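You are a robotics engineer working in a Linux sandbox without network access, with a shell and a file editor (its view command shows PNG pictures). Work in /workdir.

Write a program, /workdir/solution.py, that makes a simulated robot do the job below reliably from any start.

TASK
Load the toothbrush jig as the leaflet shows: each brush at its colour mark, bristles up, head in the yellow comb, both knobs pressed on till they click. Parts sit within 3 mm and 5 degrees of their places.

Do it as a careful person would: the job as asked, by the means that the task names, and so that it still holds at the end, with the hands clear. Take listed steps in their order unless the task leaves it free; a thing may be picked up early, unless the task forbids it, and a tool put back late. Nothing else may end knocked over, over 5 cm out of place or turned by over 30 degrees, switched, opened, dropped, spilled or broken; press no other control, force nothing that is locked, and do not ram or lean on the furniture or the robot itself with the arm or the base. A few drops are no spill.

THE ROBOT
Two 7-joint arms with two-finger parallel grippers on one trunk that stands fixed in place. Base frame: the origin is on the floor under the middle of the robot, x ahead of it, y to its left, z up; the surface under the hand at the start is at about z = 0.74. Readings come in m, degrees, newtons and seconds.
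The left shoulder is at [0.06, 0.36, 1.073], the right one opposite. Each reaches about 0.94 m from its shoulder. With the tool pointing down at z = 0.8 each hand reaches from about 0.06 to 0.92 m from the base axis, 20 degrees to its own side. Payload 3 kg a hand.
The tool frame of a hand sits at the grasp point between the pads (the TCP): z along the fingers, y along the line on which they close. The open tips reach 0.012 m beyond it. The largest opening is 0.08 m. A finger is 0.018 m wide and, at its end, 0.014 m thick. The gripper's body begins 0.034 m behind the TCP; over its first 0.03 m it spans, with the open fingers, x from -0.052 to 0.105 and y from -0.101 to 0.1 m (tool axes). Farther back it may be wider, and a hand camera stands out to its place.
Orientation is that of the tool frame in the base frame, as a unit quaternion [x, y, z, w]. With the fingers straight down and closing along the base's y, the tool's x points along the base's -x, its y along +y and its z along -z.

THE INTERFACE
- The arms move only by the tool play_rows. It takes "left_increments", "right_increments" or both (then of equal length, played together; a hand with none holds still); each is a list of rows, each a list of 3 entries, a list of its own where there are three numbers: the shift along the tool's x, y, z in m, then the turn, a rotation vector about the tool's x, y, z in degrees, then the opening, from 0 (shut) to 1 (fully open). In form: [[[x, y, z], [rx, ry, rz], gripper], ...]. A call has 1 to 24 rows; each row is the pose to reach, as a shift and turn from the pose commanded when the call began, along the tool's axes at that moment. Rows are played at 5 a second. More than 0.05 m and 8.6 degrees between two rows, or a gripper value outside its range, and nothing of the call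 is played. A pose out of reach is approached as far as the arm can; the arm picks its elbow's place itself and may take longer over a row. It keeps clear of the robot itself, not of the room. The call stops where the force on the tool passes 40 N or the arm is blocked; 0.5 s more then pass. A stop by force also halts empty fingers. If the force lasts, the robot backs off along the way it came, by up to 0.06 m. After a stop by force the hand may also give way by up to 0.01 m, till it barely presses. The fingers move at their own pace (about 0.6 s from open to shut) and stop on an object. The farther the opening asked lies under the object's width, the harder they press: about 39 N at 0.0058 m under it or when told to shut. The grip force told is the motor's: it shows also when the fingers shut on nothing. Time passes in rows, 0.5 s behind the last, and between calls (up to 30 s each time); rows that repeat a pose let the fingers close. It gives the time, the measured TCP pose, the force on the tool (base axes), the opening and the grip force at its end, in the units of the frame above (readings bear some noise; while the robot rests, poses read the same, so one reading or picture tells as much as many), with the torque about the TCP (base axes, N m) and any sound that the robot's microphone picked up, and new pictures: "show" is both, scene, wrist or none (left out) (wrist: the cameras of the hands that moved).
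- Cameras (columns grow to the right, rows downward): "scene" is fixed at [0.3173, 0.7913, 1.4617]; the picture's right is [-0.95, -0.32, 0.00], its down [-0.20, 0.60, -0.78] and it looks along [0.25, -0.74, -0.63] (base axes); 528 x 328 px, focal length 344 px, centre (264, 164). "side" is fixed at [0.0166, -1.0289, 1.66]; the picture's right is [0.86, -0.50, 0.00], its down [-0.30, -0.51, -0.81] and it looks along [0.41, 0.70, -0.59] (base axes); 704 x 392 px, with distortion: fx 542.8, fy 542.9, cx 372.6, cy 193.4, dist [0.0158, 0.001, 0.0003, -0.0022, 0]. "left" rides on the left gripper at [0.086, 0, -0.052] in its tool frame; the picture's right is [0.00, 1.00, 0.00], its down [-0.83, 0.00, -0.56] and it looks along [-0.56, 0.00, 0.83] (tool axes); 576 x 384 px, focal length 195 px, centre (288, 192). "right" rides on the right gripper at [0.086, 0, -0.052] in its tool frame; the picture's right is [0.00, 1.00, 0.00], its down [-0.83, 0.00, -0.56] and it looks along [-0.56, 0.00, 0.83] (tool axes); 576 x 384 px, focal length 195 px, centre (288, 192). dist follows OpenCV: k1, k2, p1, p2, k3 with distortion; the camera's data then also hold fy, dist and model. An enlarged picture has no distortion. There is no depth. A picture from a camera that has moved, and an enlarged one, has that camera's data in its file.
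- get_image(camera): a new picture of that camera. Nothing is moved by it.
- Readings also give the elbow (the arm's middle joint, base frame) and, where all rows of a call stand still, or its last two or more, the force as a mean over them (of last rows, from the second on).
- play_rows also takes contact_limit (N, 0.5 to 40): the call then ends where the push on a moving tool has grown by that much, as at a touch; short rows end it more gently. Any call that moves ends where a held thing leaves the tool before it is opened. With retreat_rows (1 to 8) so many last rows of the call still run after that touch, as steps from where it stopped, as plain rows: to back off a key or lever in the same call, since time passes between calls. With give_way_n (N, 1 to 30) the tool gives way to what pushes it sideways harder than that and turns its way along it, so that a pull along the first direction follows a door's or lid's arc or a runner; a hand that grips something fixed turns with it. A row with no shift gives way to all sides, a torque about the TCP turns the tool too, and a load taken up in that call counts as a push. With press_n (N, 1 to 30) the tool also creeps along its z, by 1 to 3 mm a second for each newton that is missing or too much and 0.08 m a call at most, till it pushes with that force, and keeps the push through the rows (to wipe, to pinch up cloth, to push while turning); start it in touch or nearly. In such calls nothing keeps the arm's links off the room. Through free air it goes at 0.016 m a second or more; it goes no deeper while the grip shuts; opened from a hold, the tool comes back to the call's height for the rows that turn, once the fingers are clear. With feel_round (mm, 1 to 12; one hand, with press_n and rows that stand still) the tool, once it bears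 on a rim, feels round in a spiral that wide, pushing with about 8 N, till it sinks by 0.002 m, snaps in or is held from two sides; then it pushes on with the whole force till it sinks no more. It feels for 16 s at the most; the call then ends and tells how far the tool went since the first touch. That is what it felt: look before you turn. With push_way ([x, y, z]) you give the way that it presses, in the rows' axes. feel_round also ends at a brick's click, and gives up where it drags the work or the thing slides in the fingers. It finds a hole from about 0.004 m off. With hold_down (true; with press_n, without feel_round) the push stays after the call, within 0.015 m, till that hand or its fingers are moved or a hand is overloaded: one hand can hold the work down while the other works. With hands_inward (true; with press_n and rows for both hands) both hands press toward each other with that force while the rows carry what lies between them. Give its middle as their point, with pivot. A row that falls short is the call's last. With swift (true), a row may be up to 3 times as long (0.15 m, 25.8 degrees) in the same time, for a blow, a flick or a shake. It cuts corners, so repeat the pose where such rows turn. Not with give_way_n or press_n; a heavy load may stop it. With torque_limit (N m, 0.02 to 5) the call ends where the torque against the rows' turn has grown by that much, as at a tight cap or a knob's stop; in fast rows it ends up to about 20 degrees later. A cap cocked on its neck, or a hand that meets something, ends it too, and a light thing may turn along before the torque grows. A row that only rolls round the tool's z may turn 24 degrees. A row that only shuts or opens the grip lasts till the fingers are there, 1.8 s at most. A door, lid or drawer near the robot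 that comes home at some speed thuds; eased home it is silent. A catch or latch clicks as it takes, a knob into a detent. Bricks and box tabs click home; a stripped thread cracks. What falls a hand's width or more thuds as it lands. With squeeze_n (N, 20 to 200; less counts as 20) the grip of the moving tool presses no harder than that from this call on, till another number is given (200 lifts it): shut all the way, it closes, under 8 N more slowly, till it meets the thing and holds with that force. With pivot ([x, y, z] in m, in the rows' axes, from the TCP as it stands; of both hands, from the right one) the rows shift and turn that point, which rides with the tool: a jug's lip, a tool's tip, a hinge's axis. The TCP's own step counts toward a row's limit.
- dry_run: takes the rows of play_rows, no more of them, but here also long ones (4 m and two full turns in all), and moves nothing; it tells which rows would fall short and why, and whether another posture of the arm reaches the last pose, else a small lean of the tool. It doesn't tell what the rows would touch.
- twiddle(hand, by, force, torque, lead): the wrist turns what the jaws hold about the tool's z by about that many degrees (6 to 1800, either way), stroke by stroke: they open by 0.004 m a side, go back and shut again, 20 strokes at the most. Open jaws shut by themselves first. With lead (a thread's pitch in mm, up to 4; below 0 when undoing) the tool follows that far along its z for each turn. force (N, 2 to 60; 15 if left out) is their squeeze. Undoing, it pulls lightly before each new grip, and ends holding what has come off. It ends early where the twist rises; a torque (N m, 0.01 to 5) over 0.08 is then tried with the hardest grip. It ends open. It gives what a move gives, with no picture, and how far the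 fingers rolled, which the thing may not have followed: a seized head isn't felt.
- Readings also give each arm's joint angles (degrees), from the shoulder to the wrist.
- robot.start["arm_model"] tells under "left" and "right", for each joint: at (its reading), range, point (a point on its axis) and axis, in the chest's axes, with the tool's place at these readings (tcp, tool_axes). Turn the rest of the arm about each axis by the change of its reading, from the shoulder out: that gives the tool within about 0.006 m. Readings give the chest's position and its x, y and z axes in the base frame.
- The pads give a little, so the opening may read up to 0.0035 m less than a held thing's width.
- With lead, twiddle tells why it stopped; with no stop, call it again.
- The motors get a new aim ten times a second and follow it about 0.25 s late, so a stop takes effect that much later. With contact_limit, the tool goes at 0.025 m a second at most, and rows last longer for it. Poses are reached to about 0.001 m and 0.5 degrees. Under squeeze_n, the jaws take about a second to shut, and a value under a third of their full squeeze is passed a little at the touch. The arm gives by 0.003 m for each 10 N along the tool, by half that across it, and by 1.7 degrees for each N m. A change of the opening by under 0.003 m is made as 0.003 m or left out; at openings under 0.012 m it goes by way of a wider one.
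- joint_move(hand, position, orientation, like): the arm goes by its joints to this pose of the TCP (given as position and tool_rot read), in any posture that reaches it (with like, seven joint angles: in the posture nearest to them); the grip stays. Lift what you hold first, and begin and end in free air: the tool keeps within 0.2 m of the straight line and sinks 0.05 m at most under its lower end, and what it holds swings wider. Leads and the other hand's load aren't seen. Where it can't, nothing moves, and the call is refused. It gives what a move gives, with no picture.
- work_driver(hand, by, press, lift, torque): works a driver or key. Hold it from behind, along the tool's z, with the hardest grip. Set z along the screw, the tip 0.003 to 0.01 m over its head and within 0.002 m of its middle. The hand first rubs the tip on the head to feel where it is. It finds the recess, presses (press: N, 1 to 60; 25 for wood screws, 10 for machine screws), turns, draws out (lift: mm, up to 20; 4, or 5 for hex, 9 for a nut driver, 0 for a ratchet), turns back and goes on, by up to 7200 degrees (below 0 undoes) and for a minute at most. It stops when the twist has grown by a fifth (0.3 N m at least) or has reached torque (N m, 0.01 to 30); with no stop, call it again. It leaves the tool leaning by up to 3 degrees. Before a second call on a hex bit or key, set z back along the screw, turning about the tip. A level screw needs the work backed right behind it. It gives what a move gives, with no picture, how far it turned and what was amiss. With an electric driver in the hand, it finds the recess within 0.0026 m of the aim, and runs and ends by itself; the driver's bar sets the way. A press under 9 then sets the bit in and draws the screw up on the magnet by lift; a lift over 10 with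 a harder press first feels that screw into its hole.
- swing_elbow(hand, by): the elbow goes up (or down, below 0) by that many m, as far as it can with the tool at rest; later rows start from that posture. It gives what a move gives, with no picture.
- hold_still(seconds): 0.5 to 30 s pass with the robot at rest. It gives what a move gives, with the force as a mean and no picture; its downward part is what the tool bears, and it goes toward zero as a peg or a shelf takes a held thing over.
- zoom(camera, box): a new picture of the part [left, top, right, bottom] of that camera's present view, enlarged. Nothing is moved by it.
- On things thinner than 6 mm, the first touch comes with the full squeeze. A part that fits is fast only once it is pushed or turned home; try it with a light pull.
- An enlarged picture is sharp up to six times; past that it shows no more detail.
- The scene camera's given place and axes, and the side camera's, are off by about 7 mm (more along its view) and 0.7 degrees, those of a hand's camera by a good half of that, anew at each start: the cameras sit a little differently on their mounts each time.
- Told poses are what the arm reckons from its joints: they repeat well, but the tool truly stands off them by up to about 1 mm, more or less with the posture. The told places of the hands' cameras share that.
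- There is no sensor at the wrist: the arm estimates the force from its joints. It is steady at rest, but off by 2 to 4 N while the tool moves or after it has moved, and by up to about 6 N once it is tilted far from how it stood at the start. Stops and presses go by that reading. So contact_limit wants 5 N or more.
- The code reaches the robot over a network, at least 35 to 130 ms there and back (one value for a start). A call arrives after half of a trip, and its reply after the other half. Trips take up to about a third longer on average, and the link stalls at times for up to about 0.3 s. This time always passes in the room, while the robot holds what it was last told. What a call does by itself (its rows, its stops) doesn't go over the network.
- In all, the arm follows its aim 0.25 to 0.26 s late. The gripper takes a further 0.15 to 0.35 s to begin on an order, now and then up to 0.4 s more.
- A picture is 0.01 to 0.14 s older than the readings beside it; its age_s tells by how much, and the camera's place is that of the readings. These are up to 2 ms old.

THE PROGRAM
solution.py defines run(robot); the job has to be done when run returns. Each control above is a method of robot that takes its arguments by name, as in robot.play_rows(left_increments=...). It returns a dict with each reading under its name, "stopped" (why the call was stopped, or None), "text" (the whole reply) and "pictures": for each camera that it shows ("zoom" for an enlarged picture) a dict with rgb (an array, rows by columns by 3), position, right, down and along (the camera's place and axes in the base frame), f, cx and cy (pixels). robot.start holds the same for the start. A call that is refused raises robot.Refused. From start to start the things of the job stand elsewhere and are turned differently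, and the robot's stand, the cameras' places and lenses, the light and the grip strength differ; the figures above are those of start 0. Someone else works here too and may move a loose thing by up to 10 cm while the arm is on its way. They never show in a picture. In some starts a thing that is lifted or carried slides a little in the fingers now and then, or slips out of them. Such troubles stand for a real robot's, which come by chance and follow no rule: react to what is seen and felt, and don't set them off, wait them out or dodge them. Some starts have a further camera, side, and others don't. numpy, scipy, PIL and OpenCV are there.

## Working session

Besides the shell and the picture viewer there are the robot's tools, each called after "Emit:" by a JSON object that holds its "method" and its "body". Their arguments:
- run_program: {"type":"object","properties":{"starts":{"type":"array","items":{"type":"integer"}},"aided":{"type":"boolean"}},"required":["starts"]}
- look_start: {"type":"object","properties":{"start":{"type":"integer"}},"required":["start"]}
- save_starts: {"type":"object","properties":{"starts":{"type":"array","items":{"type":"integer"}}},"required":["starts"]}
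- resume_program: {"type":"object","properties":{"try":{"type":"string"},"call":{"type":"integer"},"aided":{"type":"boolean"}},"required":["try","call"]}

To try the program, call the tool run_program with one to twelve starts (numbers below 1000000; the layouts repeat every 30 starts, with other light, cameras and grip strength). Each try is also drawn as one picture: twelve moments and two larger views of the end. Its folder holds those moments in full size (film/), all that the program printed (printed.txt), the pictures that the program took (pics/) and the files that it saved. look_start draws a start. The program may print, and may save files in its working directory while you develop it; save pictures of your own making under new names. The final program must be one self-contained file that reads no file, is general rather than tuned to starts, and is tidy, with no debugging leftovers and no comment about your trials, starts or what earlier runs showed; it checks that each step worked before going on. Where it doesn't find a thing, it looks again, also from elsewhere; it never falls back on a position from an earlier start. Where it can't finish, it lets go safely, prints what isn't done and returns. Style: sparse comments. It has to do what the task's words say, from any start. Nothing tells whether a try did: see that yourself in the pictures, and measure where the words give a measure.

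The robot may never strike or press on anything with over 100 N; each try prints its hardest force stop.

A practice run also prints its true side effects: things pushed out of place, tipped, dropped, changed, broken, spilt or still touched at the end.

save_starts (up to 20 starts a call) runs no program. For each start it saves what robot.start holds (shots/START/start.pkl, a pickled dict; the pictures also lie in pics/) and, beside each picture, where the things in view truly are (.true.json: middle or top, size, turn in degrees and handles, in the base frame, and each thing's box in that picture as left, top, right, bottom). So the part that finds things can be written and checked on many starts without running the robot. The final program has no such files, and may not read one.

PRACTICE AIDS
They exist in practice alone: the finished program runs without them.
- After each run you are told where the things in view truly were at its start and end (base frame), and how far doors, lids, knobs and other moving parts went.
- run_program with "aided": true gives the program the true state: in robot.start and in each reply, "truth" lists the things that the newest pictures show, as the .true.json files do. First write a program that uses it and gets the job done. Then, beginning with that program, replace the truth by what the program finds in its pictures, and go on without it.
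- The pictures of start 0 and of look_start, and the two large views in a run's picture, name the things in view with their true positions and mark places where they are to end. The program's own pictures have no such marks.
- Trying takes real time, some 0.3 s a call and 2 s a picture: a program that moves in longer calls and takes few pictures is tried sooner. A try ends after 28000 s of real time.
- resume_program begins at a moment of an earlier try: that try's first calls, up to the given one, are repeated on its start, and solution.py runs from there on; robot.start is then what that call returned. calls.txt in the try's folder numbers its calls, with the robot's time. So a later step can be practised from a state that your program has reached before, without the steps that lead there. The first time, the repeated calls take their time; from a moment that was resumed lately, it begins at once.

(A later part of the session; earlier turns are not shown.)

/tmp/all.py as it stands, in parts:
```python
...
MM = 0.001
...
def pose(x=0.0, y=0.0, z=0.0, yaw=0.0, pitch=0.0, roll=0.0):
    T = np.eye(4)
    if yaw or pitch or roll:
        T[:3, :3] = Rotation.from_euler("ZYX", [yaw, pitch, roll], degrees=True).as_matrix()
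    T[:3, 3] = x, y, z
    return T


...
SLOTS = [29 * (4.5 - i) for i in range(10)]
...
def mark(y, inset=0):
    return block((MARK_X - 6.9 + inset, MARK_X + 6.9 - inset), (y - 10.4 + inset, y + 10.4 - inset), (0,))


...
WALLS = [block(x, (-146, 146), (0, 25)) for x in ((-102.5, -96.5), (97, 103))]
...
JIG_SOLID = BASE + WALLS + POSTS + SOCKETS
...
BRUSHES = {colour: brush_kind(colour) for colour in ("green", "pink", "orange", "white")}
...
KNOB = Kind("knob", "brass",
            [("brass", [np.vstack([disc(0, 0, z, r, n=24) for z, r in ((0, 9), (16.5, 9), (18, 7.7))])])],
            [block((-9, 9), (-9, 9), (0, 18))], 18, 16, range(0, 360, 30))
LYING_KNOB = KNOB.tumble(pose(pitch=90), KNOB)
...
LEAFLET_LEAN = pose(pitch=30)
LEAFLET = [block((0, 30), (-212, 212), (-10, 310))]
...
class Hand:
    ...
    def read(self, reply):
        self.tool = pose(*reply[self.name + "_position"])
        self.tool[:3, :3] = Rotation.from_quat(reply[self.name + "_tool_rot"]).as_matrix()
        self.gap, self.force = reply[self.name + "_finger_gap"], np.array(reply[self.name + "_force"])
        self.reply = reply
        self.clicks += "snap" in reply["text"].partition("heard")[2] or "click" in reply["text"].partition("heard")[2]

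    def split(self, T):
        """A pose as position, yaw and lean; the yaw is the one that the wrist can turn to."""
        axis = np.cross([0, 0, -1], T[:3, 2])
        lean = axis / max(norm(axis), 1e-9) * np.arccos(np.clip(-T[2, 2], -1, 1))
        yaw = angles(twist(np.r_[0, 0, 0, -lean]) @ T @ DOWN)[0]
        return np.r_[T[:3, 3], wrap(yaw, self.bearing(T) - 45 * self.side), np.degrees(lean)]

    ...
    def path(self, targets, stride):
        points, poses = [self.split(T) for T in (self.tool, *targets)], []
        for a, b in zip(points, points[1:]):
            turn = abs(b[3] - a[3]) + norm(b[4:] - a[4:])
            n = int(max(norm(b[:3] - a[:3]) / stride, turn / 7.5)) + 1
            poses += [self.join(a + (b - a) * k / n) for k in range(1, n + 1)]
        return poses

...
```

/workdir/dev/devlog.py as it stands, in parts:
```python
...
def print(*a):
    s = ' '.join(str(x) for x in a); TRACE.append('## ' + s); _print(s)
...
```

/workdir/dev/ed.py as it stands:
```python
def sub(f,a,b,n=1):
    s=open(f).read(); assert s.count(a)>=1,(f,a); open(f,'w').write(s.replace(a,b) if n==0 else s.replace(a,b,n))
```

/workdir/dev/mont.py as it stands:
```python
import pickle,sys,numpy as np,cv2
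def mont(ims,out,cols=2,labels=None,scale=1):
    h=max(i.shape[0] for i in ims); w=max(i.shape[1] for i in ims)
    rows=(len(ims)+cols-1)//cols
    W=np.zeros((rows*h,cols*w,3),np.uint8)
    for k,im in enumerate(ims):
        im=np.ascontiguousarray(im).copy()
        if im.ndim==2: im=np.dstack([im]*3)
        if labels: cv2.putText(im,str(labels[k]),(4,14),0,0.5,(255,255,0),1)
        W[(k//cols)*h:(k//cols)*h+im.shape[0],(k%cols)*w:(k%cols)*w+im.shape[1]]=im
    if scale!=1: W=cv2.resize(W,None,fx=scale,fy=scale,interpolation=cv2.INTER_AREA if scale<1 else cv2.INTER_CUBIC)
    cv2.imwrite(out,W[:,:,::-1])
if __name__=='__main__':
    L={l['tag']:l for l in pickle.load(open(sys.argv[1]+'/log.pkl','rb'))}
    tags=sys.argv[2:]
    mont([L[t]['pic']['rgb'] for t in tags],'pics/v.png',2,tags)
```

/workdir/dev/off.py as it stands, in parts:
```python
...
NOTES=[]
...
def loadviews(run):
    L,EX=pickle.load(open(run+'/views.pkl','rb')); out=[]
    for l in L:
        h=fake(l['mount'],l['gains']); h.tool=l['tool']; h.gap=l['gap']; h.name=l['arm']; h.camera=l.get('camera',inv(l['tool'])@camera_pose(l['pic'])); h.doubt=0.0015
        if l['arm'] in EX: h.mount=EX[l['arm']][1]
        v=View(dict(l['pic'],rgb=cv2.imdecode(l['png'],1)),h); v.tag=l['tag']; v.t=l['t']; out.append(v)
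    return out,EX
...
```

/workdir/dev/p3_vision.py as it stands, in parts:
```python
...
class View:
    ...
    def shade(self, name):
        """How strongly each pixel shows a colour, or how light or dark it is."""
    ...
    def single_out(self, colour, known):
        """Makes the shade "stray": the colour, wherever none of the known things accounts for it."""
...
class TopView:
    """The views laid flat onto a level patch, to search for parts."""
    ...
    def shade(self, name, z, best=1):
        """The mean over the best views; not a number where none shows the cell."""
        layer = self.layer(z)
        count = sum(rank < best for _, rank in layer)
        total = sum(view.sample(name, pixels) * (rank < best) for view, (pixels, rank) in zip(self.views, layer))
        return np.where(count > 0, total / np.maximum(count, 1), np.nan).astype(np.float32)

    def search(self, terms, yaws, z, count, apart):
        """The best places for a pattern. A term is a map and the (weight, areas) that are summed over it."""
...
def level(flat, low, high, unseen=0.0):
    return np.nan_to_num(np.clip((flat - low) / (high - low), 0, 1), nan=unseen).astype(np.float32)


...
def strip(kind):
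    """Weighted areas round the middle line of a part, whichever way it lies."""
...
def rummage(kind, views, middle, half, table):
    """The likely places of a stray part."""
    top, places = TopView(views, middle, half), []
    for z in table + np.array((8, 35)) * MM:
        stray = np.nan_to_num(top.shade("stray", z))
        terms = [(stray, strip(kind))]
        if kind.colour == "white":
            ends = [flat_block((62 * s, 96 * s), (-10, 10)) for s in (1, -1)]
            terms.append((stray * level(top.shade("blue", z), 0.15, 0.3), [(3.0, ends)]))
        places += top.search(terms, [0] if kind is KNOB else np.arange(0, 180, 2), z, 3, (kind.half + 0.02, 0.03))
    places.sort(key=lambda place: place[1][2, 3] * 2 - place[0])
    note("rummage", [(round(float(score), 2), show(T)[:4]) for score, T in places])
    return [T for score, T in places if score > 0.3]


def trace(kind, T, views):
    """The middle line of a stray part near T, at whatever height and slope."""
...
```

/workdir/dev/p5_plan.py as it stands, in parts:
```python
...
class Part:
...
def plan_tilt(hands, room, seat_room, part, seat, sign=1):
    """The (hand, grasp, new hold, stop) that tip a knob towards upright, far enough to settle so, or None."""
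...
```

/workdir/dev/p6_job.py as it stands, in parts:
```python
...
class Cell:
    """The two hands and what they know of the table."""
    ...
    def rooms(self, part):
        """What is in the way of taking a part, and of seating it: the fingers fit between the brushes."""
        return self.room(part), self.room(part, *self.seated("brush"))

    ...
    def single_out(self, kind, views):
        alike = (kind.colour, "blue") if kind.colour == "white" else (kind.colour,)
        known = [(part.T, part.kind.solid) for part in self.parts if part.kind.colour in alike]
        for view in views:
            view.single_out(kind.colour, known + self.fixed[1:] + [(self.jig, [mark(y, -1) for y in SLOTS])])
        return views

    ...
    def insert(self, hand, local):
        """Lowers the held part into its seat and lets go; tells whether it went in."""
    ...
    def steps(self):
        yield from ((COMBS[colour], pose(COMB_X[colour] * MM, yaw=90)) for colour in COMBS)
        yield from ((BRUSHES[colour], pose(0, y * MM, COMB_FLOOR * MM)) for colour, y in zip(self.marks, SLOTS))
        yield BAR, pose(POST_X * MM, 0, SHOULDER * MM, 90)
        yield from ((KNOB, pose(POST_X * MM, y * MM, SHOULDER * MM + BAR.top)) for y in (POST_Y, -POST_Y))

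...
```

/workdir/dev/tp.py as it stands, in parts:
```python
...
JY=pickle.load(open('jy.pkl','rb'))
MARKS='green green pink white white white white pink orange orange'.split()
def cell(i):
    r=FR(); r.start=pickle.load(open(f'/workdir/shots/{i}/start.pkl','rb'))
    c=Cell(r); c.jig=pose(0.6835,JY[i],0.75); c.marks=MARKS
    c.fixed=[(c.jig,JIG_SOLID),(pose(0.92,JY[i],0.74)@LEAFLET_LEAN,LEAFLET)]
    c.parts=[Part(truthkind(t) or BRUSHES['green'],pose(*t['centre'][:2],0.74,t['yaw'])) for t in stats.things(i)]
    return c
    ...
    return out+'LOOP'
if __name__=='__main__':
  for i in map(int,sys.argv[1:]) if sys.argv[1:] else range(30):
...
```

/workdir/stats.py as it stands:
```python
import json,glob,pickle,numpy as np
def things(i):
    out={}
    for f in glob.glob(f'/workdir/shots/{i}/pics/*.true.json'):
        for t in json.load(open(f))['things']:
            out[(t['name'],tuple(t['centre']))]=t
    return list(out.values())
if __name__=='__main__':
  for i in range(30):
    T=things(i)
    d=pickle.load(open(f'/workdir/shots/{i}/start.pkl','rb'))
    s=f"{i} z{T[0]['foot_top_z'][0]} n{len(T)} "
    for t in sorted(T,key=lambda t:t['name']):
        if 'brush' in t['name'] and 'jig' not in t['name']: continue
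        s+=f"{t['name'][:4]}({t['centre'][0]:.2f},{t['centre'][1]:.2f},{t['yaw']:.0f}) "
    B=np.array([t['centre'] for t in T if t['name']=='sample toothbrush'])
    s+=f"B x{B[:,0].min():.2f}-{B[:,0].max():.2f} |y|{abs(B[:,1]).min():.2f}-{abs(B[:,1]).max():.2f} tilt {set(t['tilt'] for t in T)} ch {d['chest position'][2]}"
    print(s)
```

Emit:
{"method": "run_program", "body": {"starts": [60,61,62,63,64,65]}}

```text
start 60: the program ran to its end; ended at 1454 s after 803 calls; force stops 0; side effects: none; picture: runs/035_start60/film.png
truly, at the start (base frame, m): handle comb middle [0.387, -0.007, 0.753], turned -99.0 degrees; neck comb middle [0.804, 0.033, 0.753], turned 92.0 degrees; sample toothbrush middle [0.458, 0.307, 0.749], turned 116.0 degrees; sample toothbrush middle [0.477, -0.406, 0.749], turned -124.0 degrees; sample toothbrush middle [0.676, 0.297, 0.749], turned 94.0 degrees; sample toothbrush middle [0.596, -0.355, 0.749], turned 112.0 degrees; sample toothbrush middle [0.89, 0.305, 0.749], turned 14.0 degrees; sample toothbrush middle [0.713, -0.412, 0.749], turned -89.0 degrees; sample toothbrush middle [0.619, 0.36, 0.749], turned 94.0 degrees; sample toothbrush middle [0.841, -0.359, 0.749], turned 147.0 degrees; sample toothbrush middle [0.679, -0.346, 0.749], turned 92.0 degrees; sample toothbrush middle [0.752, 0.312, 0.749], turned -85.0 degrees; keeper bar middle [0.877, -0.05, 0.745], turned -90.0 degrees; push knob middle [0.565, 0.241, 0.749], turned 42.0 degrees; push knob middle [0.414, -0.242, 0.749], turned -73.0 degrees
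truly, at the end (base frame, m): handle comb middle [0.635, -0.049, 0.763], turned -90.0 degrees; neck comb middle [0.732, -0.049, 0.763], turned 90.0 degrees; sample toothbrush middle [0.683, 0.082, 0.775], turned 0.0 degrees; sample toothbrush middle [0.684, 0.053, 0.775], turned 0.0 degrees; sample toothbrush middle [0.683, 0.024, 0.775], turned 0.0 degrees; sample toothbrush middle [0.684, -0.063, 0.775], turned 0.0 degrees; sample toothbrush middle [0.683, -0.034, 0.775], turned 0.0 degrees; sample toothbrush middle [0.684, -0.093, 0.775], turned 0.0 degrees; sample toothbrush middle [0.684, -0.005, 0.775], turned 0.0 degrees; sample toothbrush middle [0.683, -0.121, 0.775], turned 0.0 degrees; sample toothbrush middle [0.683, -0.179, 0.775], turned 0.0 degrees; sample toothbrush middle [0.683, -0.15, 0.775], turned 0.0 degrees; keeper bar middle [0.689, -0.05, 0.784], turned -90.0 degrees; push knob middle [0.689, 0.116, 0.799], turned 44.0 degrees; push knob middle [0.689, -0.216, 0.799], turned -73.0 degrees
faults {2, 11, 4, 14} {3, 11, 15}
Looking again: the yellow comb slipped out of the fingers.
Looking again: the pink brush slipped out of the fingers.
Looking again: the orange brush slipped out of the fingers.
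Looking again: the brass knob slipped out of the fingers.
Looking again: the brass knob is not where it was.
The jig is loaded.
real 965 cpu 137

start 61: the program ran to its end; ended at 1488 s after 806 calls; force stops 0; side effects: none; picture: runs/035_start61/film.png
truly, at the start (base frame, m): handle comb middle [0.409, 0.085, 0.753], turned 104.0 degrees; neck comb middle [0.807, 0.157, 0.753], turned -94.0 degrees; sample toothbrush middle [0.531, 0.609, 0.749], turned -105.0 degrees; sample toothbrush middle [0.407, -0.179, 0.749], turned 67.0 degrees; sample toothbrush middle [0.656, 0.453, 0.749], turned 94.0 degrees; sample toothbrush middle [0.532, -0.146, 0.749], turned 60.0 degrees; sample toothbrush middle [0.839, 0.434, 0.749], turned -108.0 degrees; sample toothbrush middle [0.776, -0.177, 0.749], turned 88.0 degrees; sample toothbrush middle [0.498, 0.393, 0.749], turned 104.0 degrees; sample toothbrush middle [0.83, -0.181, 0.749], turned 95.0 degrees; sample toothbrush middle [0.684, -0.199, 0.749], turned 103.0 degrees; sample toothbrush middle [0.738, 0.539, 0.749], turned -81.0 degrees; keeper bar middle [0.879, -0.061, 0.745], turned -90.0 degrees; push knob middle [0.605, 0.345, 0.749], turned -117.0 degrees; push knob middle [0.499, 0.055, 0.749], turned 142.0 degrees; toothbrush jig leaflet middle [1.013, 0.153, 0.873], turned -93.0 degrees
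truly, at the end (base frame, m): handle comb middle [0.634, 0.151, 0.763], turned 90.0 degrees; neck comb middle [0.732, 0.151, 0.763], turned -90.0 degrees; sample toothbrush middle [0.683, 0.282, 0.775], turned 0.0 degrees; sample toothbrush middle [0.684, 0.253, 0.775], turned 0.0 degrees; sample toothbrush middle [0.684, 0.224, 0.775], turned 0.0 degrees; sample toothbrush middle [0.684, 0.137, 0.775], turned 0.0 degrees; sample toothbrush middle [0.684, 0.166, 0.775], turned 0.0 degrees; sample toothbrush middle [0.683, 0.108, 0.775], turned 0.0 degrees; sample toothbrush middle [0.684, 0.195, 0.775], turned 0.0 degrees; sample toothbrush middle [0.683, 0.079, 0.775], turned 0.0 degrees; sample toothbrush middle [0.683, 0.02, 0.775], turned 0.0 degrees; sample toothbrush middle [0.683, 0.05, 0.775], turned 0.0 degrees; keeper bar middle [0.689, 0.15, 0.784], turned -90.0 degrees; push knob middle [0.689, 0.316, 0.799], turned -137.0 degrees; push knob middle [0.689, -0.016, 0.799], turned 143.0 degrees
faults {10, 2, 6, 15} {3, 11, 15}
Looking again: the blue comb slipped out of the fingers.
Looking again: the blue comb did not go in.
Looking again: the blue comb slipped out of the fingers.
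Looking again: the yellow comb slipped out of the fingers.
Looking again: the green brush slipped out of the fingers.
Looking again: the white brush slipped out of the fingers.
Looking again: the pink brush slipped out of the fingers.
Looking again: the brass knob slipped out of the fingers.
The jig is loaded.
real 1092 cpu 211

start 62: the program ran to its end; ended at 1822 s after 1078 calls; force stops 0; side effects: none; picture: runs/035_start62/film.png
truly, at the start (base frame, m): handle comb middle [0.439, -0.021, 0.753], turned 76.0 degrees; neck comb middle [0.817, -0.002, 0.753], turned 96.0 degrees; sample toothbrush middle [0.43, 0.319, 0.749], turned -65.0 degrees; sample toothbrush middle [0.47, -0.335, 0.749], turned 85.0 degrees; sample toothbrush middle [0.659, 0.384, 0.749], turned 94.0 degrees; sample toothbrush middle [0.579, -0.235, 0.749], turned 83.0 degrees; sample toothbrush middle [0.825, 0.377, 0.749], turned 78.0 degrees; sample toothbrush middle [0.769, -0.29, 0.749], turned -116.0 degrees; sample toothbrush middle [0.557, 0.419, 0.749], turned 65.0 degrees; sample toothbrush middle [0.915, -0.27, 0.749], turned -114.0 degrees; sample toothbrush middle [0.674, -0.253, 0.749], turned -77.0 degrees; sample toothbrush middle [0.749, 0.42, 0.749], turned -103.0 degrees; keeper bar middle [0.869, 0.025, 0.745], turned -90.0 degrees; push knob middle [0.49, 0.165, 0.749], turned -42.0 degrees; push knob middle [0.532, -0.154, 0.749], turned 138.0 degrees
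truly, at the end (base frame, m): handle comb middle [0.635, 0.051, 0.763], turned 90.0 degrees; neck comb middle [0.732, 0.05, 0.763], turned 90.0 degrees; sample toothbrush middle [0.683, 0.181, 0.775], turned -1.0 degrees; sample toothbrush middle [0.683, 0.152, 0.775], turned 0.0 degrees; sample toothbrush middle [0.684, 0.123, 0.775], turned -1.0 degrees; sample toothbrush middle [0.683, 0.036, 0.775], turned -1.0 degrees; sample toothbrush middle [0.684, 0.094, 0.775], turned 0.0 degrees; sample toothbrush middle [0.683, 0.007, 0.775], turned -1.0 degrees; sample toothbrush middle [0.684, 0.065, 0.775], turned -1.0 degrees; sample toothbrush middle [0.683, -0.023, 0.775], turned 0.0 degrees; sample toothbrush middle [0.685, -0.08, 0.775], turned -1.0 degrees; sample toothbrush middle [0.684, -0.051, 0.775], turned 0.0 degrees; keeper bar middle [0.689, 0.05, 0.784], turned -90.0 degrees; push knob middle [0.659, 0.296, 0.749], turned 59.0 degrees; push knob middle [0.532, -0.154, 0.749], turned 138.0 degrees
faults {10, 2, 5, 15} {10, 3, 14}
Looking again: the blue comb slipped out of the fingers.
Looking again: the white brush slipped out of the fingers.
Looking again: the orange brush slipped out of the fingers.
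Looking again: the red bar is not where it was.
Looking again: the brass knob slipped out of the fingers.
Giving up: the brass knob could not be seated. Not loaded: brass knob, brass knob.
real 1222 cpu 144

start 63: the program ran to its end; ended at 1640 s after 839 calls; force stops 0; side effects: none; picture: runs/035_start63/film.png
truly, at the start (base frame, m): handle comb middle [0.434, 0.065, 0.753], turned 109.0 degrees; neck comb middle [0.815, 0.105, 0.753], turned -92.0 degrees; sample toothbrush middle [0.357, 0.33, 0.749], turned 91.0 degrees; sample toothbrush middle [0.45, -0.22, 0.749], turned 129.0 degrees; sample toothbrush middle [0.678, 0.395, 0.749], turned 96.0 degrees; sample toothbrush middle [0.594, -0.179, 0.749], turned 87.0 degrees; sample toothbrush middle [0.818, 0.405, 0.749], turned 89.0 degrees; sample toothbrush middle [0.725, -0.274, 0.749], turned 89.0 degrees; sample toothbrush middle [0.625, 0.47, 0.749], turned -93.0 degrees; sample toothbrush middle [0.864, -0.209, 0.749], turned -61.0 degrees; sample toothbrush middle [0.66, -0.288, 0.749], turned -104.0 degrees; sample toothbrush middle [0.748, 0.462, 0.749], turned -80.0 degrees; keeper bar middle [0.879, 0.16, 0.745], turned -89.0 degrees; push knob middle [0.644, -0.108, 0.749], turned 114.0 degrees
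truly, at the end (base frame, m): handle comb middle [0.635, 0.101, 0.763], turned 90.0 degrees; neck comb middle [0.732, 0.101, 0.763], turned -90.0 degrees; sample toothbrush middle [0.685, 0.231, 0.775], turned 0.0 degrees; sample toothbrush middle [0.683, 0.203, 0.775], turned 0.0 degrees; sample toothbrush middle [0.684, 0.174, 0.775], turned 0.0 degrees; sample toothbrush middle [0.684, 0.115, 0.775], turned 0.0 degrees; sample toothbrush middle [0.684, 0.145, 0.775], turned 0.0 degrees; sample toothbrush middle [0.683, 0.087, 0.775], turned 0.0 degrees; sample toothbrush middle [0.683, 0.057, 0.775], turned 0.0 degrees; sample toothbrush middle [0.683, 0.029, 0.775], turned 0.0 degrees; sample toothbrush middle [0.683, -0.03, 0.775], turned 0.0 degrees; sample toothbrush middle [0.683, 0.0, 0.775], turned 0.0 degrees; keeper bar middle [0.689, 0.1, 0.784], turned -90.0 degrees; push knob middle [0.689, 0.266, 0.799], turned 163.0 degrees; push knob middle [0.689, -0.066, 0.799], turned 115.0 degrees
faults {10, 2, 6, 15} {3, 5, 15}
Looking again: the blue comb slipped out of the fingers.
Looking again: the white brush slipped out of the fingers.
Looking again: no white brush is in sight.
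Looking again: the pink brush slipped out of the fingers.
Looking again: the brass knob slipped out of the fingers.
The jig is loaded.
real 1116 cpu 193

start 64: the program ran to its end; ended at 2630 s after 1142 calls; force stops 0; side effects: none; picture: runs/035_start64/film.png
truly, at the start (base frame, m): handle comb middle [0.447, 0.136, 0.753], turned -48.0 degrees; neck comb middle [0.836, 0.13, 0.753], turned -89.0 degrees; sample toothbrush middle [0.549, 0.368, 0.749], turned 81.0 degrees; sample toothbrush middle [0.338, -0.142, 0.749], turned 16.0 degrees; sample toothbrush middle [0.693, 0.517, 0.749], turned 88.0 degrees; sample toothbrush middle [0.517, -0.18, 0.749], turned 96.0 degrees; sample toothbrush middle [0.822, 0.446, 0.749], turned -82.0 degrees; sample toothbrush middle [0.743, -0.169, 0.749], turned 90.0 degrees; sample toothbrush middle [0.618, 0.446, 0.749], turned 97.0 degrees; sample toothbrush middle [0.842, -0.172, 0.749], turned -84.0 degrees; sample toothbrush middle [0.597, -0.183, 0.749], turned -71.0 degrees; sample toothbrush middle [0.752, 0.512, 0.749], turned -87.0 degrees; keeper bar middle [0.885, 0.148, 0.745], turned -86.0 degrees; push knob middle [0.494, 0.335, 0.749], turned 47.0 degrees; push knob middle [0.413, -0.079, 0.749], turned 117.0 degrees
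truly, at the end (base frame, m): handle comb middle [0.635, 0.151, 0.763], turned -90.0 degrees; neck comb middle [0.732, 0.15, 0.763], turned -90.0 degrees; sample toothbrush middle [0.684, 0.281, 0.775], turned -1.0 degrees; sample toothbrush middle [0.683, 0.252, 0.775], turned -1.0 degrees; sample toothbrush middle [0.683, 0.223, 0.775], turned -1.0 degrees; sample toothbrush middle [0.597, -0.01, 0.765], turned 45.0 degrees; sample toothbrush middle [0.684, 0.165, 0.775], turned -1.0 degrees; sample toothbrush middle [0.683, 0.136, 0.775], turned 0.0 degrees; sample toothbrush middle [0.683, 0.194, 0.775], turned -1.0 degrees; sample toothbrush middle [0.842, -0.172, 0.749], turned -84.0 degrees; sample toothbrush middle [0.597, -0.183, 0.749], turned -71.0 degrees; sample toothbrush middle [0.752, 0.512, 0.749], turned -87.0 degrees; keeper bar middle [0.885, 0.148, 0.745], turned -86.0 degrees; push knob middle [0.494, 0.335, 0.749], turned 47.0 degrees; push knob middle [0.413, -0.079, 0.749], turned 117.0 degrees
faults {2, 12, 14, 7} {3, 11, 14}
Looking again: the yellow comb slipped out of the fingers.
Looking again: the green brush slipped out of the fingers.
Looking again: the white brush is not where it was.
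Looking again: the white brush slipped out of the fingers.
Looking again: no white brush is in sight.
Looking again: no white brush is in sight.
Looking again: no white brush is in sight.
Looking again: no white brush is in sight.
Looking again: no white brush is in sight.
Looking again: no white brush is in sight.
Looking again: no white brush is in sight.
Looking again: no white brush is in sight.
Giving up: the white brush could not be seated. Not loaded: white brush, pink brush, orange brush, orange brush, red bar, brass knob, brass knob.
real 2045 cpu 691

start 65: the program ran to its end; ended at 1431 s after 812 calls; force stops 1, the hardest at 40 N; side effects: none; picture: runs/035_start65/film.png
truly, at the start (base frame, m): handle comb middle [0.515, -0.05, 0.753], turned -90.0 degrees; neck comb middle [0.804, -0.014, 0.753], turned -88.0 degrees; sample toothbrush middle [0.401, 0.112, 0.749], turned 96.0 degrees; sample toothbrush middle [0.381, -0.321, 0.749], turned 93.0 degrees; sample toothbrush middle [0.679, 0.322, 0.749], turned 77.0 degrees; sample toothbrush middle [0.519, -0.402, 0.749], turned -50.0 degrees; sample toothbrush middle [0.828, 0.281, 0.749], turned -105.0 degrees; sample toothbrush middle [0.752, -0.379, 0.749], turned 97.0 degrees; sample toothbrush middle [0.524, 0.271, 0.749], turned 57.0 degrees; sample toothbrush middle [0.817, -0.301, 0.749], turned -89.0 degrees; sample toothbrush middle [0.642, -0.339, 0.749], turned -112.0 degrees; sample toothbrush middle [0.747, 0.264, 0.749], turned -95.0 degrees; keeper bar middle [0.881, -0.07, 0.745], turned -85.0 degrees; push knob middle [0.551, 0.015, 0.749], turned 144.0 degrees; push knob middle [0.508, -0.251, 0.749], turned -49.0 degrees; toothbrush jig leaflet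 middle [1.023, -0.012, 0.873], turned -90.0 degrees
truly, at the end (base frame, m): handle comb middle [0.635, -0.049, 0.763], turned -90.0 degrees; neck comb middle [0.732, -0.049, 0.763], turned -90.0 degrees; sample toothbrush middle [0.683, 0.081, 0.775], turned 0.0 degrees; sample toothbrush middle [0.683, 0.052, 0.775], turned 0.0 degrees; sample toothbrush middle [0.683, 0.023, 0.775], turned 0.0 degrees; sample toothbrush middle [0.683, -0.093, 0.775], turned 0.0 degrees; sample toothbrush middle [0.684, -0.006, 0.775], turned 0.0 degrees; sample toothbrush middle [0.683, -0.064, 0.775], turned 0.0 degrees; sample toothbrush middle [0.683, -0.035, 0.775], turned 0.0 degrees; sample toothbrush middle [0.684, -0.122, 0.775], turned 0.0 degrees; sample toothbrush middle [0.685, -0.18, 0.775], turned 0.0 degrees; sample toothbrush middle [0.684, -0.151, 0.775], turned 0.0 degrees; keeper bar middle [0.689, -0.05, 0.784], turned -90.0 degrees; push knob middle [0.689, 0.116, 0.799], turned 144.0 degrees; push knob middle [0.689, -0.216, 0.799], turned -45.0 degrees
faults {1, 12, 5, 15} {3, 12, 15}
Looking again: the blue comb slipped out of the fingers.
Looking again: the green brush slipped out of the fingers.
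Looking again: the left hand did not get the green brush.
Looking again: the orange brush slipped out of the fingers.
Looking again: the brass knob slipped out of the fingers.
The jig is loaded.
real 1020 cpu 158
```

```bash
cd /workdir/dev; grep '^#' ../runs/035_start62/trace.txt | sed -n '/DROP brass/,$p' | grep -vE 'rummage|^#  (off|trace)' | sed 's/, /,/g' | cut -c1-170 | head -30; echo; grep '^#' ../runs/035_start64/trace.txt | sed -n '/DROP white/,$p' | sed 's/, /,/g' | grep -E 'rummage|trace|recognise|examine|white|##' | cut -c1-260 | head -16
```

```text
#  DROP brass knob [637.84,203.16,812.92,0.16,0.24,0.08]
## Looking again: the brass knob slipped out of the fingers.
#  brass knob 1.0 0.92 [532.14,-153.39,740.03,0.0,-0.0,0.0]
#  recognise [(0,0.92,[751.0,1.0,-0.0,0.0]),(1,0.56,[750.0,-1.0,-0.0,0.0]),(1,0.54,[749.0,90.0,-0.0,0.0]),(1,0.46,[740.0,91.0,-0.0,0.0]),(1,0.4,[750.0,133.0,-0.0,0.0])]
#  hollow 0.0 0.19519999623298645
#  examine brass knob [180.0,0.0,180.0] 0.9205 [668.75,213.83,751.2,0.59,-0.0,0.0]
#  drag brass knob left [668.75,213.83,781.2,0.59,-0.0,180.0] [-0.0915,0.0516,0.0]
#  sight brass knob 1.0 [669.59,213.76,751.2,0.59,-0.0,0.0] [0.85,-0.08,0.0,-0.0,-0.0,0.0]
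#  recognise [(0,0.93,[751.0,1.0,-0.0,0.0]),(1,0.54,[750.0,87.0,-0.0,0.0]),(1,0.5,[750.0,-2.0,-0.0,0.0]),(1,0.45,[750.0,43.0,-0.0,0.0]),(1,0.41,[740.0,87.0,-0.0,0.0])]
#  hollow 0.0 0.14810000360012054
#  examine brass knob [180.0,0.0,180.0] 0.93 [666.76,216.02,751.18,0.75,-0.0,0.0]
#  drag brass knob left [666.76,216.02,781.18,-13.35,-0.0,180.0] [-0.0916,0.0513,0.0]
#  sight brass knob 1.0 [668.04,215.68,751.18,0.75,-0.0,0.0] [1.27,-0.36,0.0,0.0,-0.0,0.0]
#  unwind left [-16.1,34.0,30.3,112.5,-26.1,40.0,-149.3]
#  recognise [(0,0.92,[751.0,1.0,-0.0,0.0]),(1,0.58,[749.0,92.0,-0.0,0.0]),(1,0.56,[750.0,-1.0,-0.0,0.0]),(1,0.37,[751.0,46.0,-0.0,0.0]),(1,0.36,[750.0,136.0,-0.0,0.0])]
#  hollow 0.0 0.14069999754428864
#  examine brass knob [180.0,0.0,180.0] 0.9184 [665.94,217.1,751.08,0.57,-0.0,0.0]
#  drag brass knob left [665.94,217.1,781.08,-13.27,-0.0,180.0] [-0.0915,0.0516,0.0]
#  sight brass knob 1.0 [666.95,216.66,751.08,0.57,-0.0,0.0] [1.0,-0.45,0.0,-0.0,-0.0,0.0]
#  unwind left [49.6,36.7,-41.3,114.1,36.0,42.7,76.4]
#  recognise [(1,0.98,[740.0,5.0,-0.0,0.0]),(1,0.92,[740.0,5.0,-0.0,0.0]),(0,0.67,[740.0,-1.0,-0.0,0.0]),(0,0.57,[740.0,-1.0,-0.0,0.0]),(1,0.54,[744.0,94.0,-0.0,0.0])]
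#  hollow 0.030500000342726707 0.15230000019073486
#  examine brass knob [0.0,90.0,0.0] 0.9847 [650.56,258.01,740.12,4.69,-0.0,0.0]
#  relay brass knob left 0 -12 0 0 0.024 [660.0,295.99,740.03,-30.0,-0.0,0.0]
#  sight brass knob 1.0 [650.55,258.02,740.12,4.69,-0.0,0.0] [-0.01,0.01,0.0,0.0,-0.0,0.0]
#  unwind left [-30.9,35.6,38.2,114.1,-33.3,41.3,-152.1]
#  unwind left [44.7,36.4,-39.8,113.8,34.8,41.9,73.6]
#  recognise [(1,0.95,[740.0,151.0,-0.0,0.0]),(1,0.89,[740.0,151.0,-0.0,0.0]),(1,0.77,[740.0,-20.0,-0.0,0.0]),(1,0.67,[740.0,-20.0,-0.0,0.0]),(0,0.48,[740.0,-0.0,-0.0,0.0
#  hollow 0.02419999986886978 0.15160000324249268
#  examine brass knob [0.0,90.0,0.0] 0.955 [658.83,296.06,740.12,-29.09,-0.0,0.0]

#  DROP white brush [620.51,-3.66,810.43,37.45,0.11,-0.33]
## Looking again: the white brush slipped out of the fingers.
#  rummage [(0.78,[792.0,198.35,747.67,92.0]),(0.78,[900.0,-247.65,747.67,90.0]),(0.77,[910.0,274.35,747.67,90.0]),(0.81,[884.0,268.35,774.67,88.0]),(0.8,[784.0,208.35,774.67,92.0]),(0.76,[878.0,-193.65,774.67,90.0])]
#  trace [784.69,204.43,776.41,90.05,-0.29,0.0]
#  recognise [(1,0.33,[740.0,-89.0,-0.0,0.0]),(3,0.33,[740.0,-88.0,-0.0,0.0]),(2,0.33,[740.0,89.0,-0.0,0.0]),(3,0.29,[740.0,87.0,-0.0,0.0]),(1,0.23,[770.0,-89.0,0.0,-5.0])]
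#  trace [909.41,-15.64,764.22,85.72,-5.97,0.22]
#  recognise [(0,0.03,[739.0,87.0,-0.0,0.0]),(1,0.02,[739.0,86.0,-0.0,0.0]),(2,0.02,[739.0,85.0,-0.0,0.0]),(3,-0.0,[739.0,86.0,-0.0,0.0]),(0,-0.1,[739.0,-94.0,0.0,0.0])]
#  trace [907.82,276.42,742.04,89.81,0.41,-0.0]
#  recognise [(1,0.14,[740.0,91.0,-0.0,0.0]),(1,0.14,[740.0,-91.0,-0.0,0.0]),(2,0.12,[740.0,91.0,-0.0,0.0]),(2,0.12,[740.0,-90.0,-0.0,0.0]),(0,0.1,[740.0,-91.0,-0.0,0.0])]
#  rummage [(0.78,[792.0,198.35,747.67,92.0]),(0.76,[900.0,558.35,747.67,90.0]),(0.8,[784.0,208.35,774.67,92.0]),(0.73,[594.0,80.35,747.67,88.0]),(0.72,[886.0,556.35,774.67,90.0]),(0.71,[784.0,88.35,774.67,90.0])]
#  trace [784.65,204.75,776.09,90.02,-0.25,0.0]
#  recognise [(1,0.37,[740.0,-89.0,-0.0,0.0]),(2,0.35,[740.0,89.0,-0.0,0.0]),(3,0.31,[740.0,87.0,-0.0,0.0]),(3,0.31,[740.0,-88.0,-0.0,0.0]),(1,0.24,[770.0,-89.0,-0.0,-5.0])]
#  trace [883.36,392.77,826.31,98.55,-4.3,-0.32]
#  recognise [(1,0.12,[820.0,-84.0,6.0,-0.0]),(3,0.11,[817.0,-85.0,6.0,0.0]),(0,0.1,[821.0,-85.0,6.0,0.0]),(2,0.1,[818.0,-86.0,6.0,-0.0]),(2,-0.03,[817.0,97.0,-4.0,-1.0])]
#  trace [784.52,203.61,776.64,90.29,-0.38,0.01]
#  recognise [(1,0.27,[770.0,-89.0,0.0,-0.0]),(3,0.26,[740.0,87.0,-0.0,0.0]),(1,0.25,[740.0,-89.0,-0.0,0.0]),(2,0.25,[740.0,89.0,-0.0,0.0]),(3,0.25,[740.0,-87.0,-0.0,0.0])]
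```

```bash
cd /workdir/dev; grep '^#' ../runs/035_start62/trace.txt | sed -n '/DROP brass/,$p' | grep -E 'relay|tilt|examine|##' | sed 's/, /,/g' | cut -c1-130 | sed -n 6,16p; grep -n 'DROP white' -A14 ../runs/035_start64/trace.txt | grep -o ' v[0-9]* ' | tr -d '\n'; cat vv.py
```

```text
#  relay brass knob left 0 -12 0 0 0.024 [660.0,295.99,740.03,-30.0,-0.0,0.0]
#  examine brass knob [0.0,90.0,0.0] 0.955 [658.83,296.06,740.12,-29.09,-0.0,0.0]
#  relay brass knob left 0 0 0 0 0.03 [660.0,295.99,740.03,-30.0,-0.0,0.0]
#  examine brass knob [0.0,90.0,0.0] 0.9799 [660.21,296.19,740.12,-29.8,-0.0,0.0]
#  relay brass knob left 0 0 0 0 0.03 [660.0,295.99,740.03,-30.0,-0.0,0.0]
#  examine brass knob [0.0,90.0,0.0] 0.975 [659.99,296.68,740.12,-29.82,-0.0,0.0]
#  relay brass knob left 0 0 0 0 0.03 [660.0,295.99,740.03,-30.0,-0.0,0.0]
#  examine brass knob [0.0,90.0,0.0] 0.96 [659.95,296.21,740.12,-31.12,-0.0,0.0]
#  relay brass knob left 0 0 0 0 0.03 [660.0,295.99,740.03,-30.0,-0.0,0.0]
#  examine brass knob [0.0,90.0,0.0] 0.9849 [660.64,295.48,740.12,-29.67,-0.0,0.0]
#  relay brass knob left 0 0 0 0 0.03 [660.0,295.99,740.03,-30.0,-0.0,0.0]
 v106  v106  v106  v106  v106  v107  v108  v109  v110  v110  v110  v110 from off import *
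V,EX=loadviews('/workdir/runs/'+sys.argv[1])
ids=list(map(int,sys.argv[2:]))
mont([V[i].rgb for i in ids],'/workdir/pics/v.png',3 if len(ids)>4 else 2,[f'v{i} t{V[i].t}' for i in ids])
```

```bash
cd /workdir/dev; python3 vv.py 035_start64 106 107 110 111 112 113
```

```text
(no output)
```

View /workdir/pics/v.png

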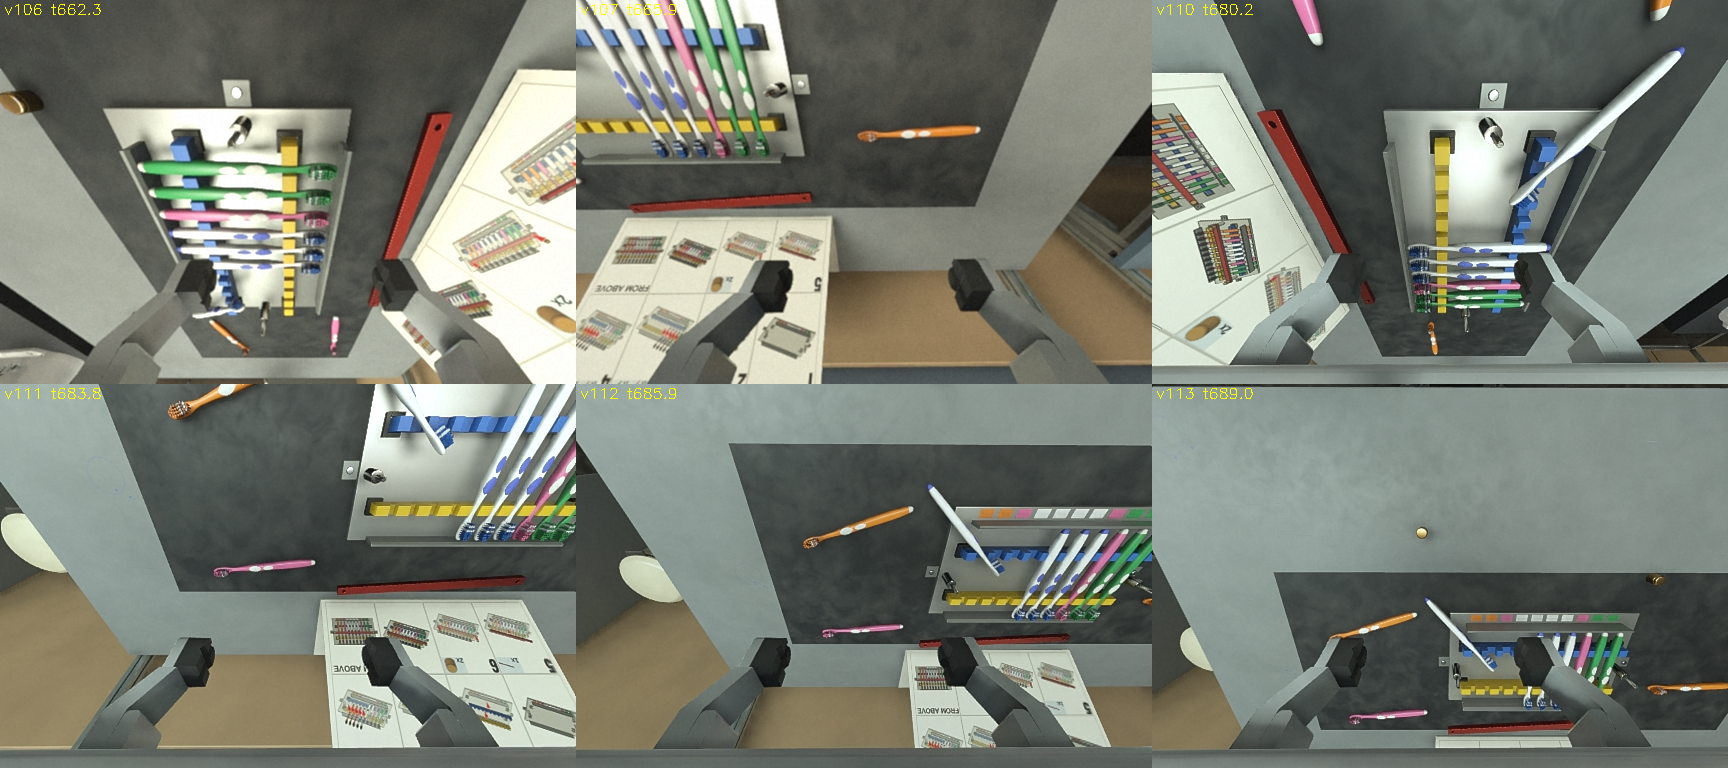

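```bash
cd /workdir/dev; cat > rm.py <<'E'
from off import *
import re,ast
def setup(run,ids,nseat):
    V,EX=loadviews('/workdir/runs/'+run); L=open('/workdir/runs/'+run+'/trace.txt').read()
    c=Cell.__new__(Cell); c.jig=EX['left'][0]; c.marks='green green pink white white white white pink orange orange'.split(); c.doubts=[]
    lf=ast.literal_eval(re.search(r'leaflet .*(\[.*\])',L).group(1))
    c.fixed=[(c.jig,JIG_SOLID),(pose(*np.array(lf[:3])*MM,lf[3])@LEAFLET_LEAN,LEAFLET)]; c.parts=[]
    for k,l in list(c.steps())[:nseat]:
        p=Part(k,c.jig@l); p.seat=l; c.parts.append(p)
    return c,[V[i] for i in ids],V
if __name__=='__main__':
    run,a,n=sys.argv[1],int(sys.argv[2]),int(sys.argv[3])
    c,vs,V=setup(run,range(a,a+8),n); k=BRUSHES['white']
    area=(0.6,c.jig[1,3]),(0.44,0.72)
    r=rummage(k,c.single_out(k,vs),*area,c.table); print(NOTES[-1].replace(', ',','))
    top=TopView(vs,*area)
    ims=[np.repeat((np.nan_to_num(top.shade('stray',c.table+z*MM))*255).astype(np.uint8)[::-1,::-1,None],3,2) for z in (8,35)]
    for im,z in zip(ims,(8,35)): im[...,2]=np.maximum(im[...,2]//2,(np.nan_to_num(top.shade('stray',c.table+z*MM))*level(top.shade('blue',c.table+z*MM),0.15,0.3)*255).astype(np.uint8)[::-1,::-1])
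    mont(ims,'/workdir/pics/v.png',2,['8','35'])
E
python3 rm.py 035_start64 106 8; grep -n 'DROP white' -A16 ../runs/035_start63/trace.txt | grep -o ' v[0-9]* ' | tr -d '\n';  grep '^#' ../runs/035_start63/trace.txt | sed -n '/DROP white/,$p' | sed 's/, /,/g' | grep -E 'rummage|examine|##' | cut -c1-230 | head -7; cat tp.py
```

```text
rummage [(0.78,[792.0,198.5,747.8,92.0]),(0.78,[898.0,-195.5,747.8,90.0]),(0.77,[898.0,552.5,747.8,90.0]),(0.81,[884.0,268.5,774.8,88.0]),(0.8,[784.0,208.5,774.8,92.0]),(0.76,[878.0,-195.5,774.8,90.0])]
 v68  v68  v68  v68  v68  v69  v70  v71  v72  v72  v72  v73  v74  v75 ## Looking again: the white brush slipped out of the fingers.
#  rummage [(1.38,[654.0,276.29,748.24,134.0]),(1.13,[654.0,288.29,775.24,138.0]),(1.0,[634.0,204.29,748.24,6.0]),(0.94,[696.0,286.29,748.24,104.0]),(0.79,[878.0,246.29,775.24,88.0]),(0.78,[634.0,218.29,775.24,6.0])]
#  rummage [(1.38,[654.0,276.29,748.24,134.0]),(1.13,[654.0,288.29,775.24,138.0]),(1.0,[634.0,204.29,748.24,6.0]),(0.94,[696.0,286.29,748.24,104.0]),(0.82,[590.0,60.29,775.24,84.0]),(0.77,[636.0,218.29,775.24,6.0])]
## Looking again: no white brush is in sight.
#  rummage [(1.36,[652.0,276.29,748.24,136.0]),(1.1,[652.0,288.29,775.24,138.0]),(0.95,[632.0,204.29,748.24,6.0]),(0.89,[690.0,284.29,748.24,108.0]),(0.81,[784.0,158.29,775.24,92.0]),(0.8,[878.0,244.29,775.24,88.0])]
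#  examine white brush [0.0,-0.0,-90.0] 0.7932 [654.91,279.64,758.93,-40.99,-13.69,0.0]
#  rummage [(1.51,[616.0,338.79,748.24,2.0]),(1.34,[600.0,338.79,775.24,2.0]),(0.72,[772.0,336.79,748.24,174.0]),(0.68,[754.0,288.79,748.24,134.0]),(0.65,[694.0,256.79,775.24,96.0]),(0.65,[728.0,276.79,775.24,126.0])]
from off import *
import stats
class FR: pass
JY=pickle.load(open('jy.pkl','rb'))
MARKS='green green pink white white white white pink orange orange'.split()
def cell(i):
    r=FR(); r.start=pickle.load(open(f'/workdir/shots/{i}/start.pkl','rb'))
    c=Cell(r); c.jig=pose(0.6835,JY[i],0.75); c.marks=MARKS
    c.fixed=[(c.jig,JIG_SOLID),(pose(0.92,JY[i],0.74)@LEAFLET_LEAN,LEAFLET)]
    c.parts=[Part(truthkind(t) or BRUSHES['green'],pose(*t['centre'][:2],0.74,t['yaw'])) for t in stats.things(i)]
    return c
def solve(c,p,seat):
    out=''
    for n in range(8):
        pl=plan_direct(c.hands,*c.rooms(p),p,seat)
        if pl: return out+(f'd{pl[0]:.1f}' if pl[0]>2 else '')
        pl=plan_relay(c.hands,*c.rooms(p),p,seat)
        if pl: g=pl[1]; out+=f'R({g.along},p{g.pitch},r{g.roll},s{g.skew})'; p.T=pl[2]; continue
        pl=plan_drag(c.hands,c.room(p),p)
        if not pl: return out+f'NONE{show(p.T)[:4]}'
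        out+=f'D{norm(pl[2])*1000:.0f}'; p.T=pose(*pl[2]*0.9)@p.T
    return out+'LOOP'
if __name__=='__main__':
  for i in map(int,sys.argv[1:]) if sys.argv[1:] else range(30):
    c=cell(i); t0=time.time(); out=f'{i} jy{JY[i]:.2f} n{len(c.parts)} '
    for k,(kind,local) in enumerate(c.steps()):
        if kind.sort=='brush': kind=BRUSHES['green']
        L=c.loose(kind)
        if not L: continue
        p=max(L,key=lambda p:p.T[0,3]); r=solve(c,p,c.jig@local)
        if r: out+=f'{kind.name[0]}:{r} '
        p.T=c.jig@local; p.seat=local
    print(out,f'{time.time()-t0:.0f}s',flush=True)
```

View /workdir/pics/v.png

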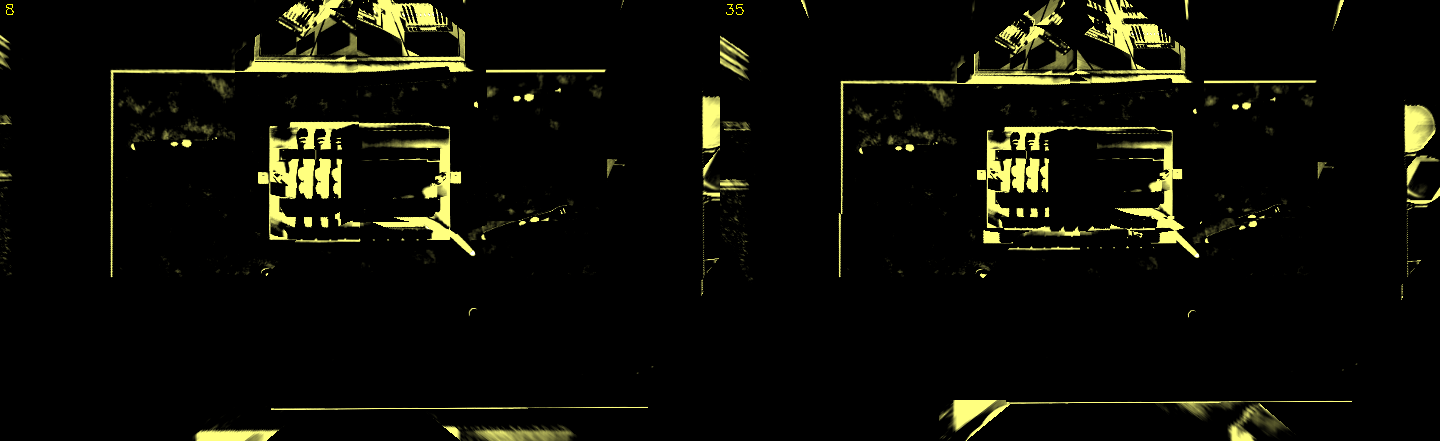

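```bash
cd /workdir/dev; cat > /tmp/e.py <<'E'
import sys; sys.path.insert(0,'/workdir/dev')
from ed import sub
sub('p3_vision.py','''            terms.append((stray * level(top.shade("blue", z), 0.15, 0.3), [(3.0, ends)]))
        places += top.search(terms, [0] if kind is KNOB else np.arange(0, 180, 2), z, 3, (kind.half + 0.02, 0.03))
''','''            terms = [(cv2.morphologyEx(stray, cv2.MORPH_OPEN, np.ones((3, 3))), strip(kind)),
                     (stray * level(top.shade("blue", z), 0.15, 0.3), [(3.0, ends)])]
        places += top.search(terms, [0] if kind is KNOB else np.arange(0, 180, 2), z, 8, (kind.half + 0.02, 0.03))
''')
sub('p6_job.py','''[(self.jig, [mark(y, -1) for y in SLOTS])])''','''[(self.jig, WALLS + [mark(y, -1) for y in SLOTS])])''')
E
python3 /tmp/e.py; python3 rm.py 035_start64 106 8 | cut -c1-600; python3 rm.py 035_start63 68 5 | cut -c1-300
cat > /tmp/k.py <<'E'
import sys; sys.path.insert(0,'/workdir/dev')
import os; os.chdir('/workdir/dev')
from tp import *
c=cell(2)
for p in c.parts:
    if p.kind is not KNOB: p.T=pose(2,2,0)
c.parts=[p for p in c.parts if p.kind is KNOB][1:]
seat=c.jig@list(c.steps())[-2][1]
for xy in ((0.66,0.296),(0.5,0.2),(0.8,0.33),(0.55,-0.25),(0.42,0.0)):
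  out=''
  for yaw in range(-180,180,30):
    p=Part(LYING_KNOB,pose(*xy,0.74,yaw)); t=time.time()
    pl=plan_tilt(c.hands,*c.rooms(p),p,seat)
    out+=f" {yaw}:{pl and pl[0].name[0]+str(pl[1].pitch)}"
  print(xy,out)
E
python3 /tmp/k.py
```

```text
rummage [(0.79,[904.0,274.5,747.8,86.0]),(0.84,[880.0,270.5,774.8,86.0]),(0.8,[886.0,36.5,774.8,92.0]),(0.7,[902.0,158.5,747.8,90.0]),(0.7,[582.0,-3.5,747.8,60.0]),(0.68,[660.0,-23.5,747.8,2.0]),(0.67,[908.0,44.5,747.8,96.0]),(0.6,[680.0,222.5,747.8,178.0]),(0.65,[654.0,-31.5,774.8,2.0]),(0.59,[594.0,92.5,747.8,92.0]),(0.59,[686.0,254.5,747.8,178.0]),(0.57,[876.0,152.5,774.8,92.0]),(0.52,[648.0,-569.5,774.8,100.0]),(0.52,[702.0,330.5,774.8,2.0]),(0.52,[1040.0,86.5,774.8,0.0]),(0.51,[692.0,240.5,774.8,178.0])]
rummage [(1.64,[592.0,-179.9,748.1,88.0]),(1.49,[818.0,404.1,748.1,88.0]),(1.47,[724.0,-273.9,748.1,88.0]),(1.37,[654.0,276.1,748.1,134.0]),(1.39,[804.0,400.1,775.1,88.0]),(1.34,[718.0,-267.9,775.1,88.0]),(1.22,[592.0,-21.9,748.1,88.0]),(1.12,[654.0,288.1,775.1,138.0]),(0.99,[634.0,204.1,748.1,6.0])
(0.66, 0.296)  -180:l24 -150:None -120:None -90:l24 -60:None -30:None 0:None 30:l24 60:l24 90:l24 120:l24 150:l24
(0.5, 0.2)  -180:l24 -150:l24 -120:l24 -90:r18 -60:r18 -30:None 0:l24 30:l18 60:l18 90:l24 120:l24 150:l24
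(0.8, 0.33)  -180:l24 -150:l24 -120:l24 -90:l42 -60:None -30:None 0:None 30:None 60:l24 90:l24 120:l24 150:l24
(0.55, -0.25)  -180:l24 -150:l24 -120:r24 -90:r24 -60:r24 -30:r24 0:r24 30:r24 60:l24 90:r42 120:l24 150:l24
(0.42, 0.0)  -180:l24 -150:l24 -120:r24 -90:r24 -60:l24 -30:l24 0:l24 30:l24 60:l24 90:l24 120:l24 150:l24
```

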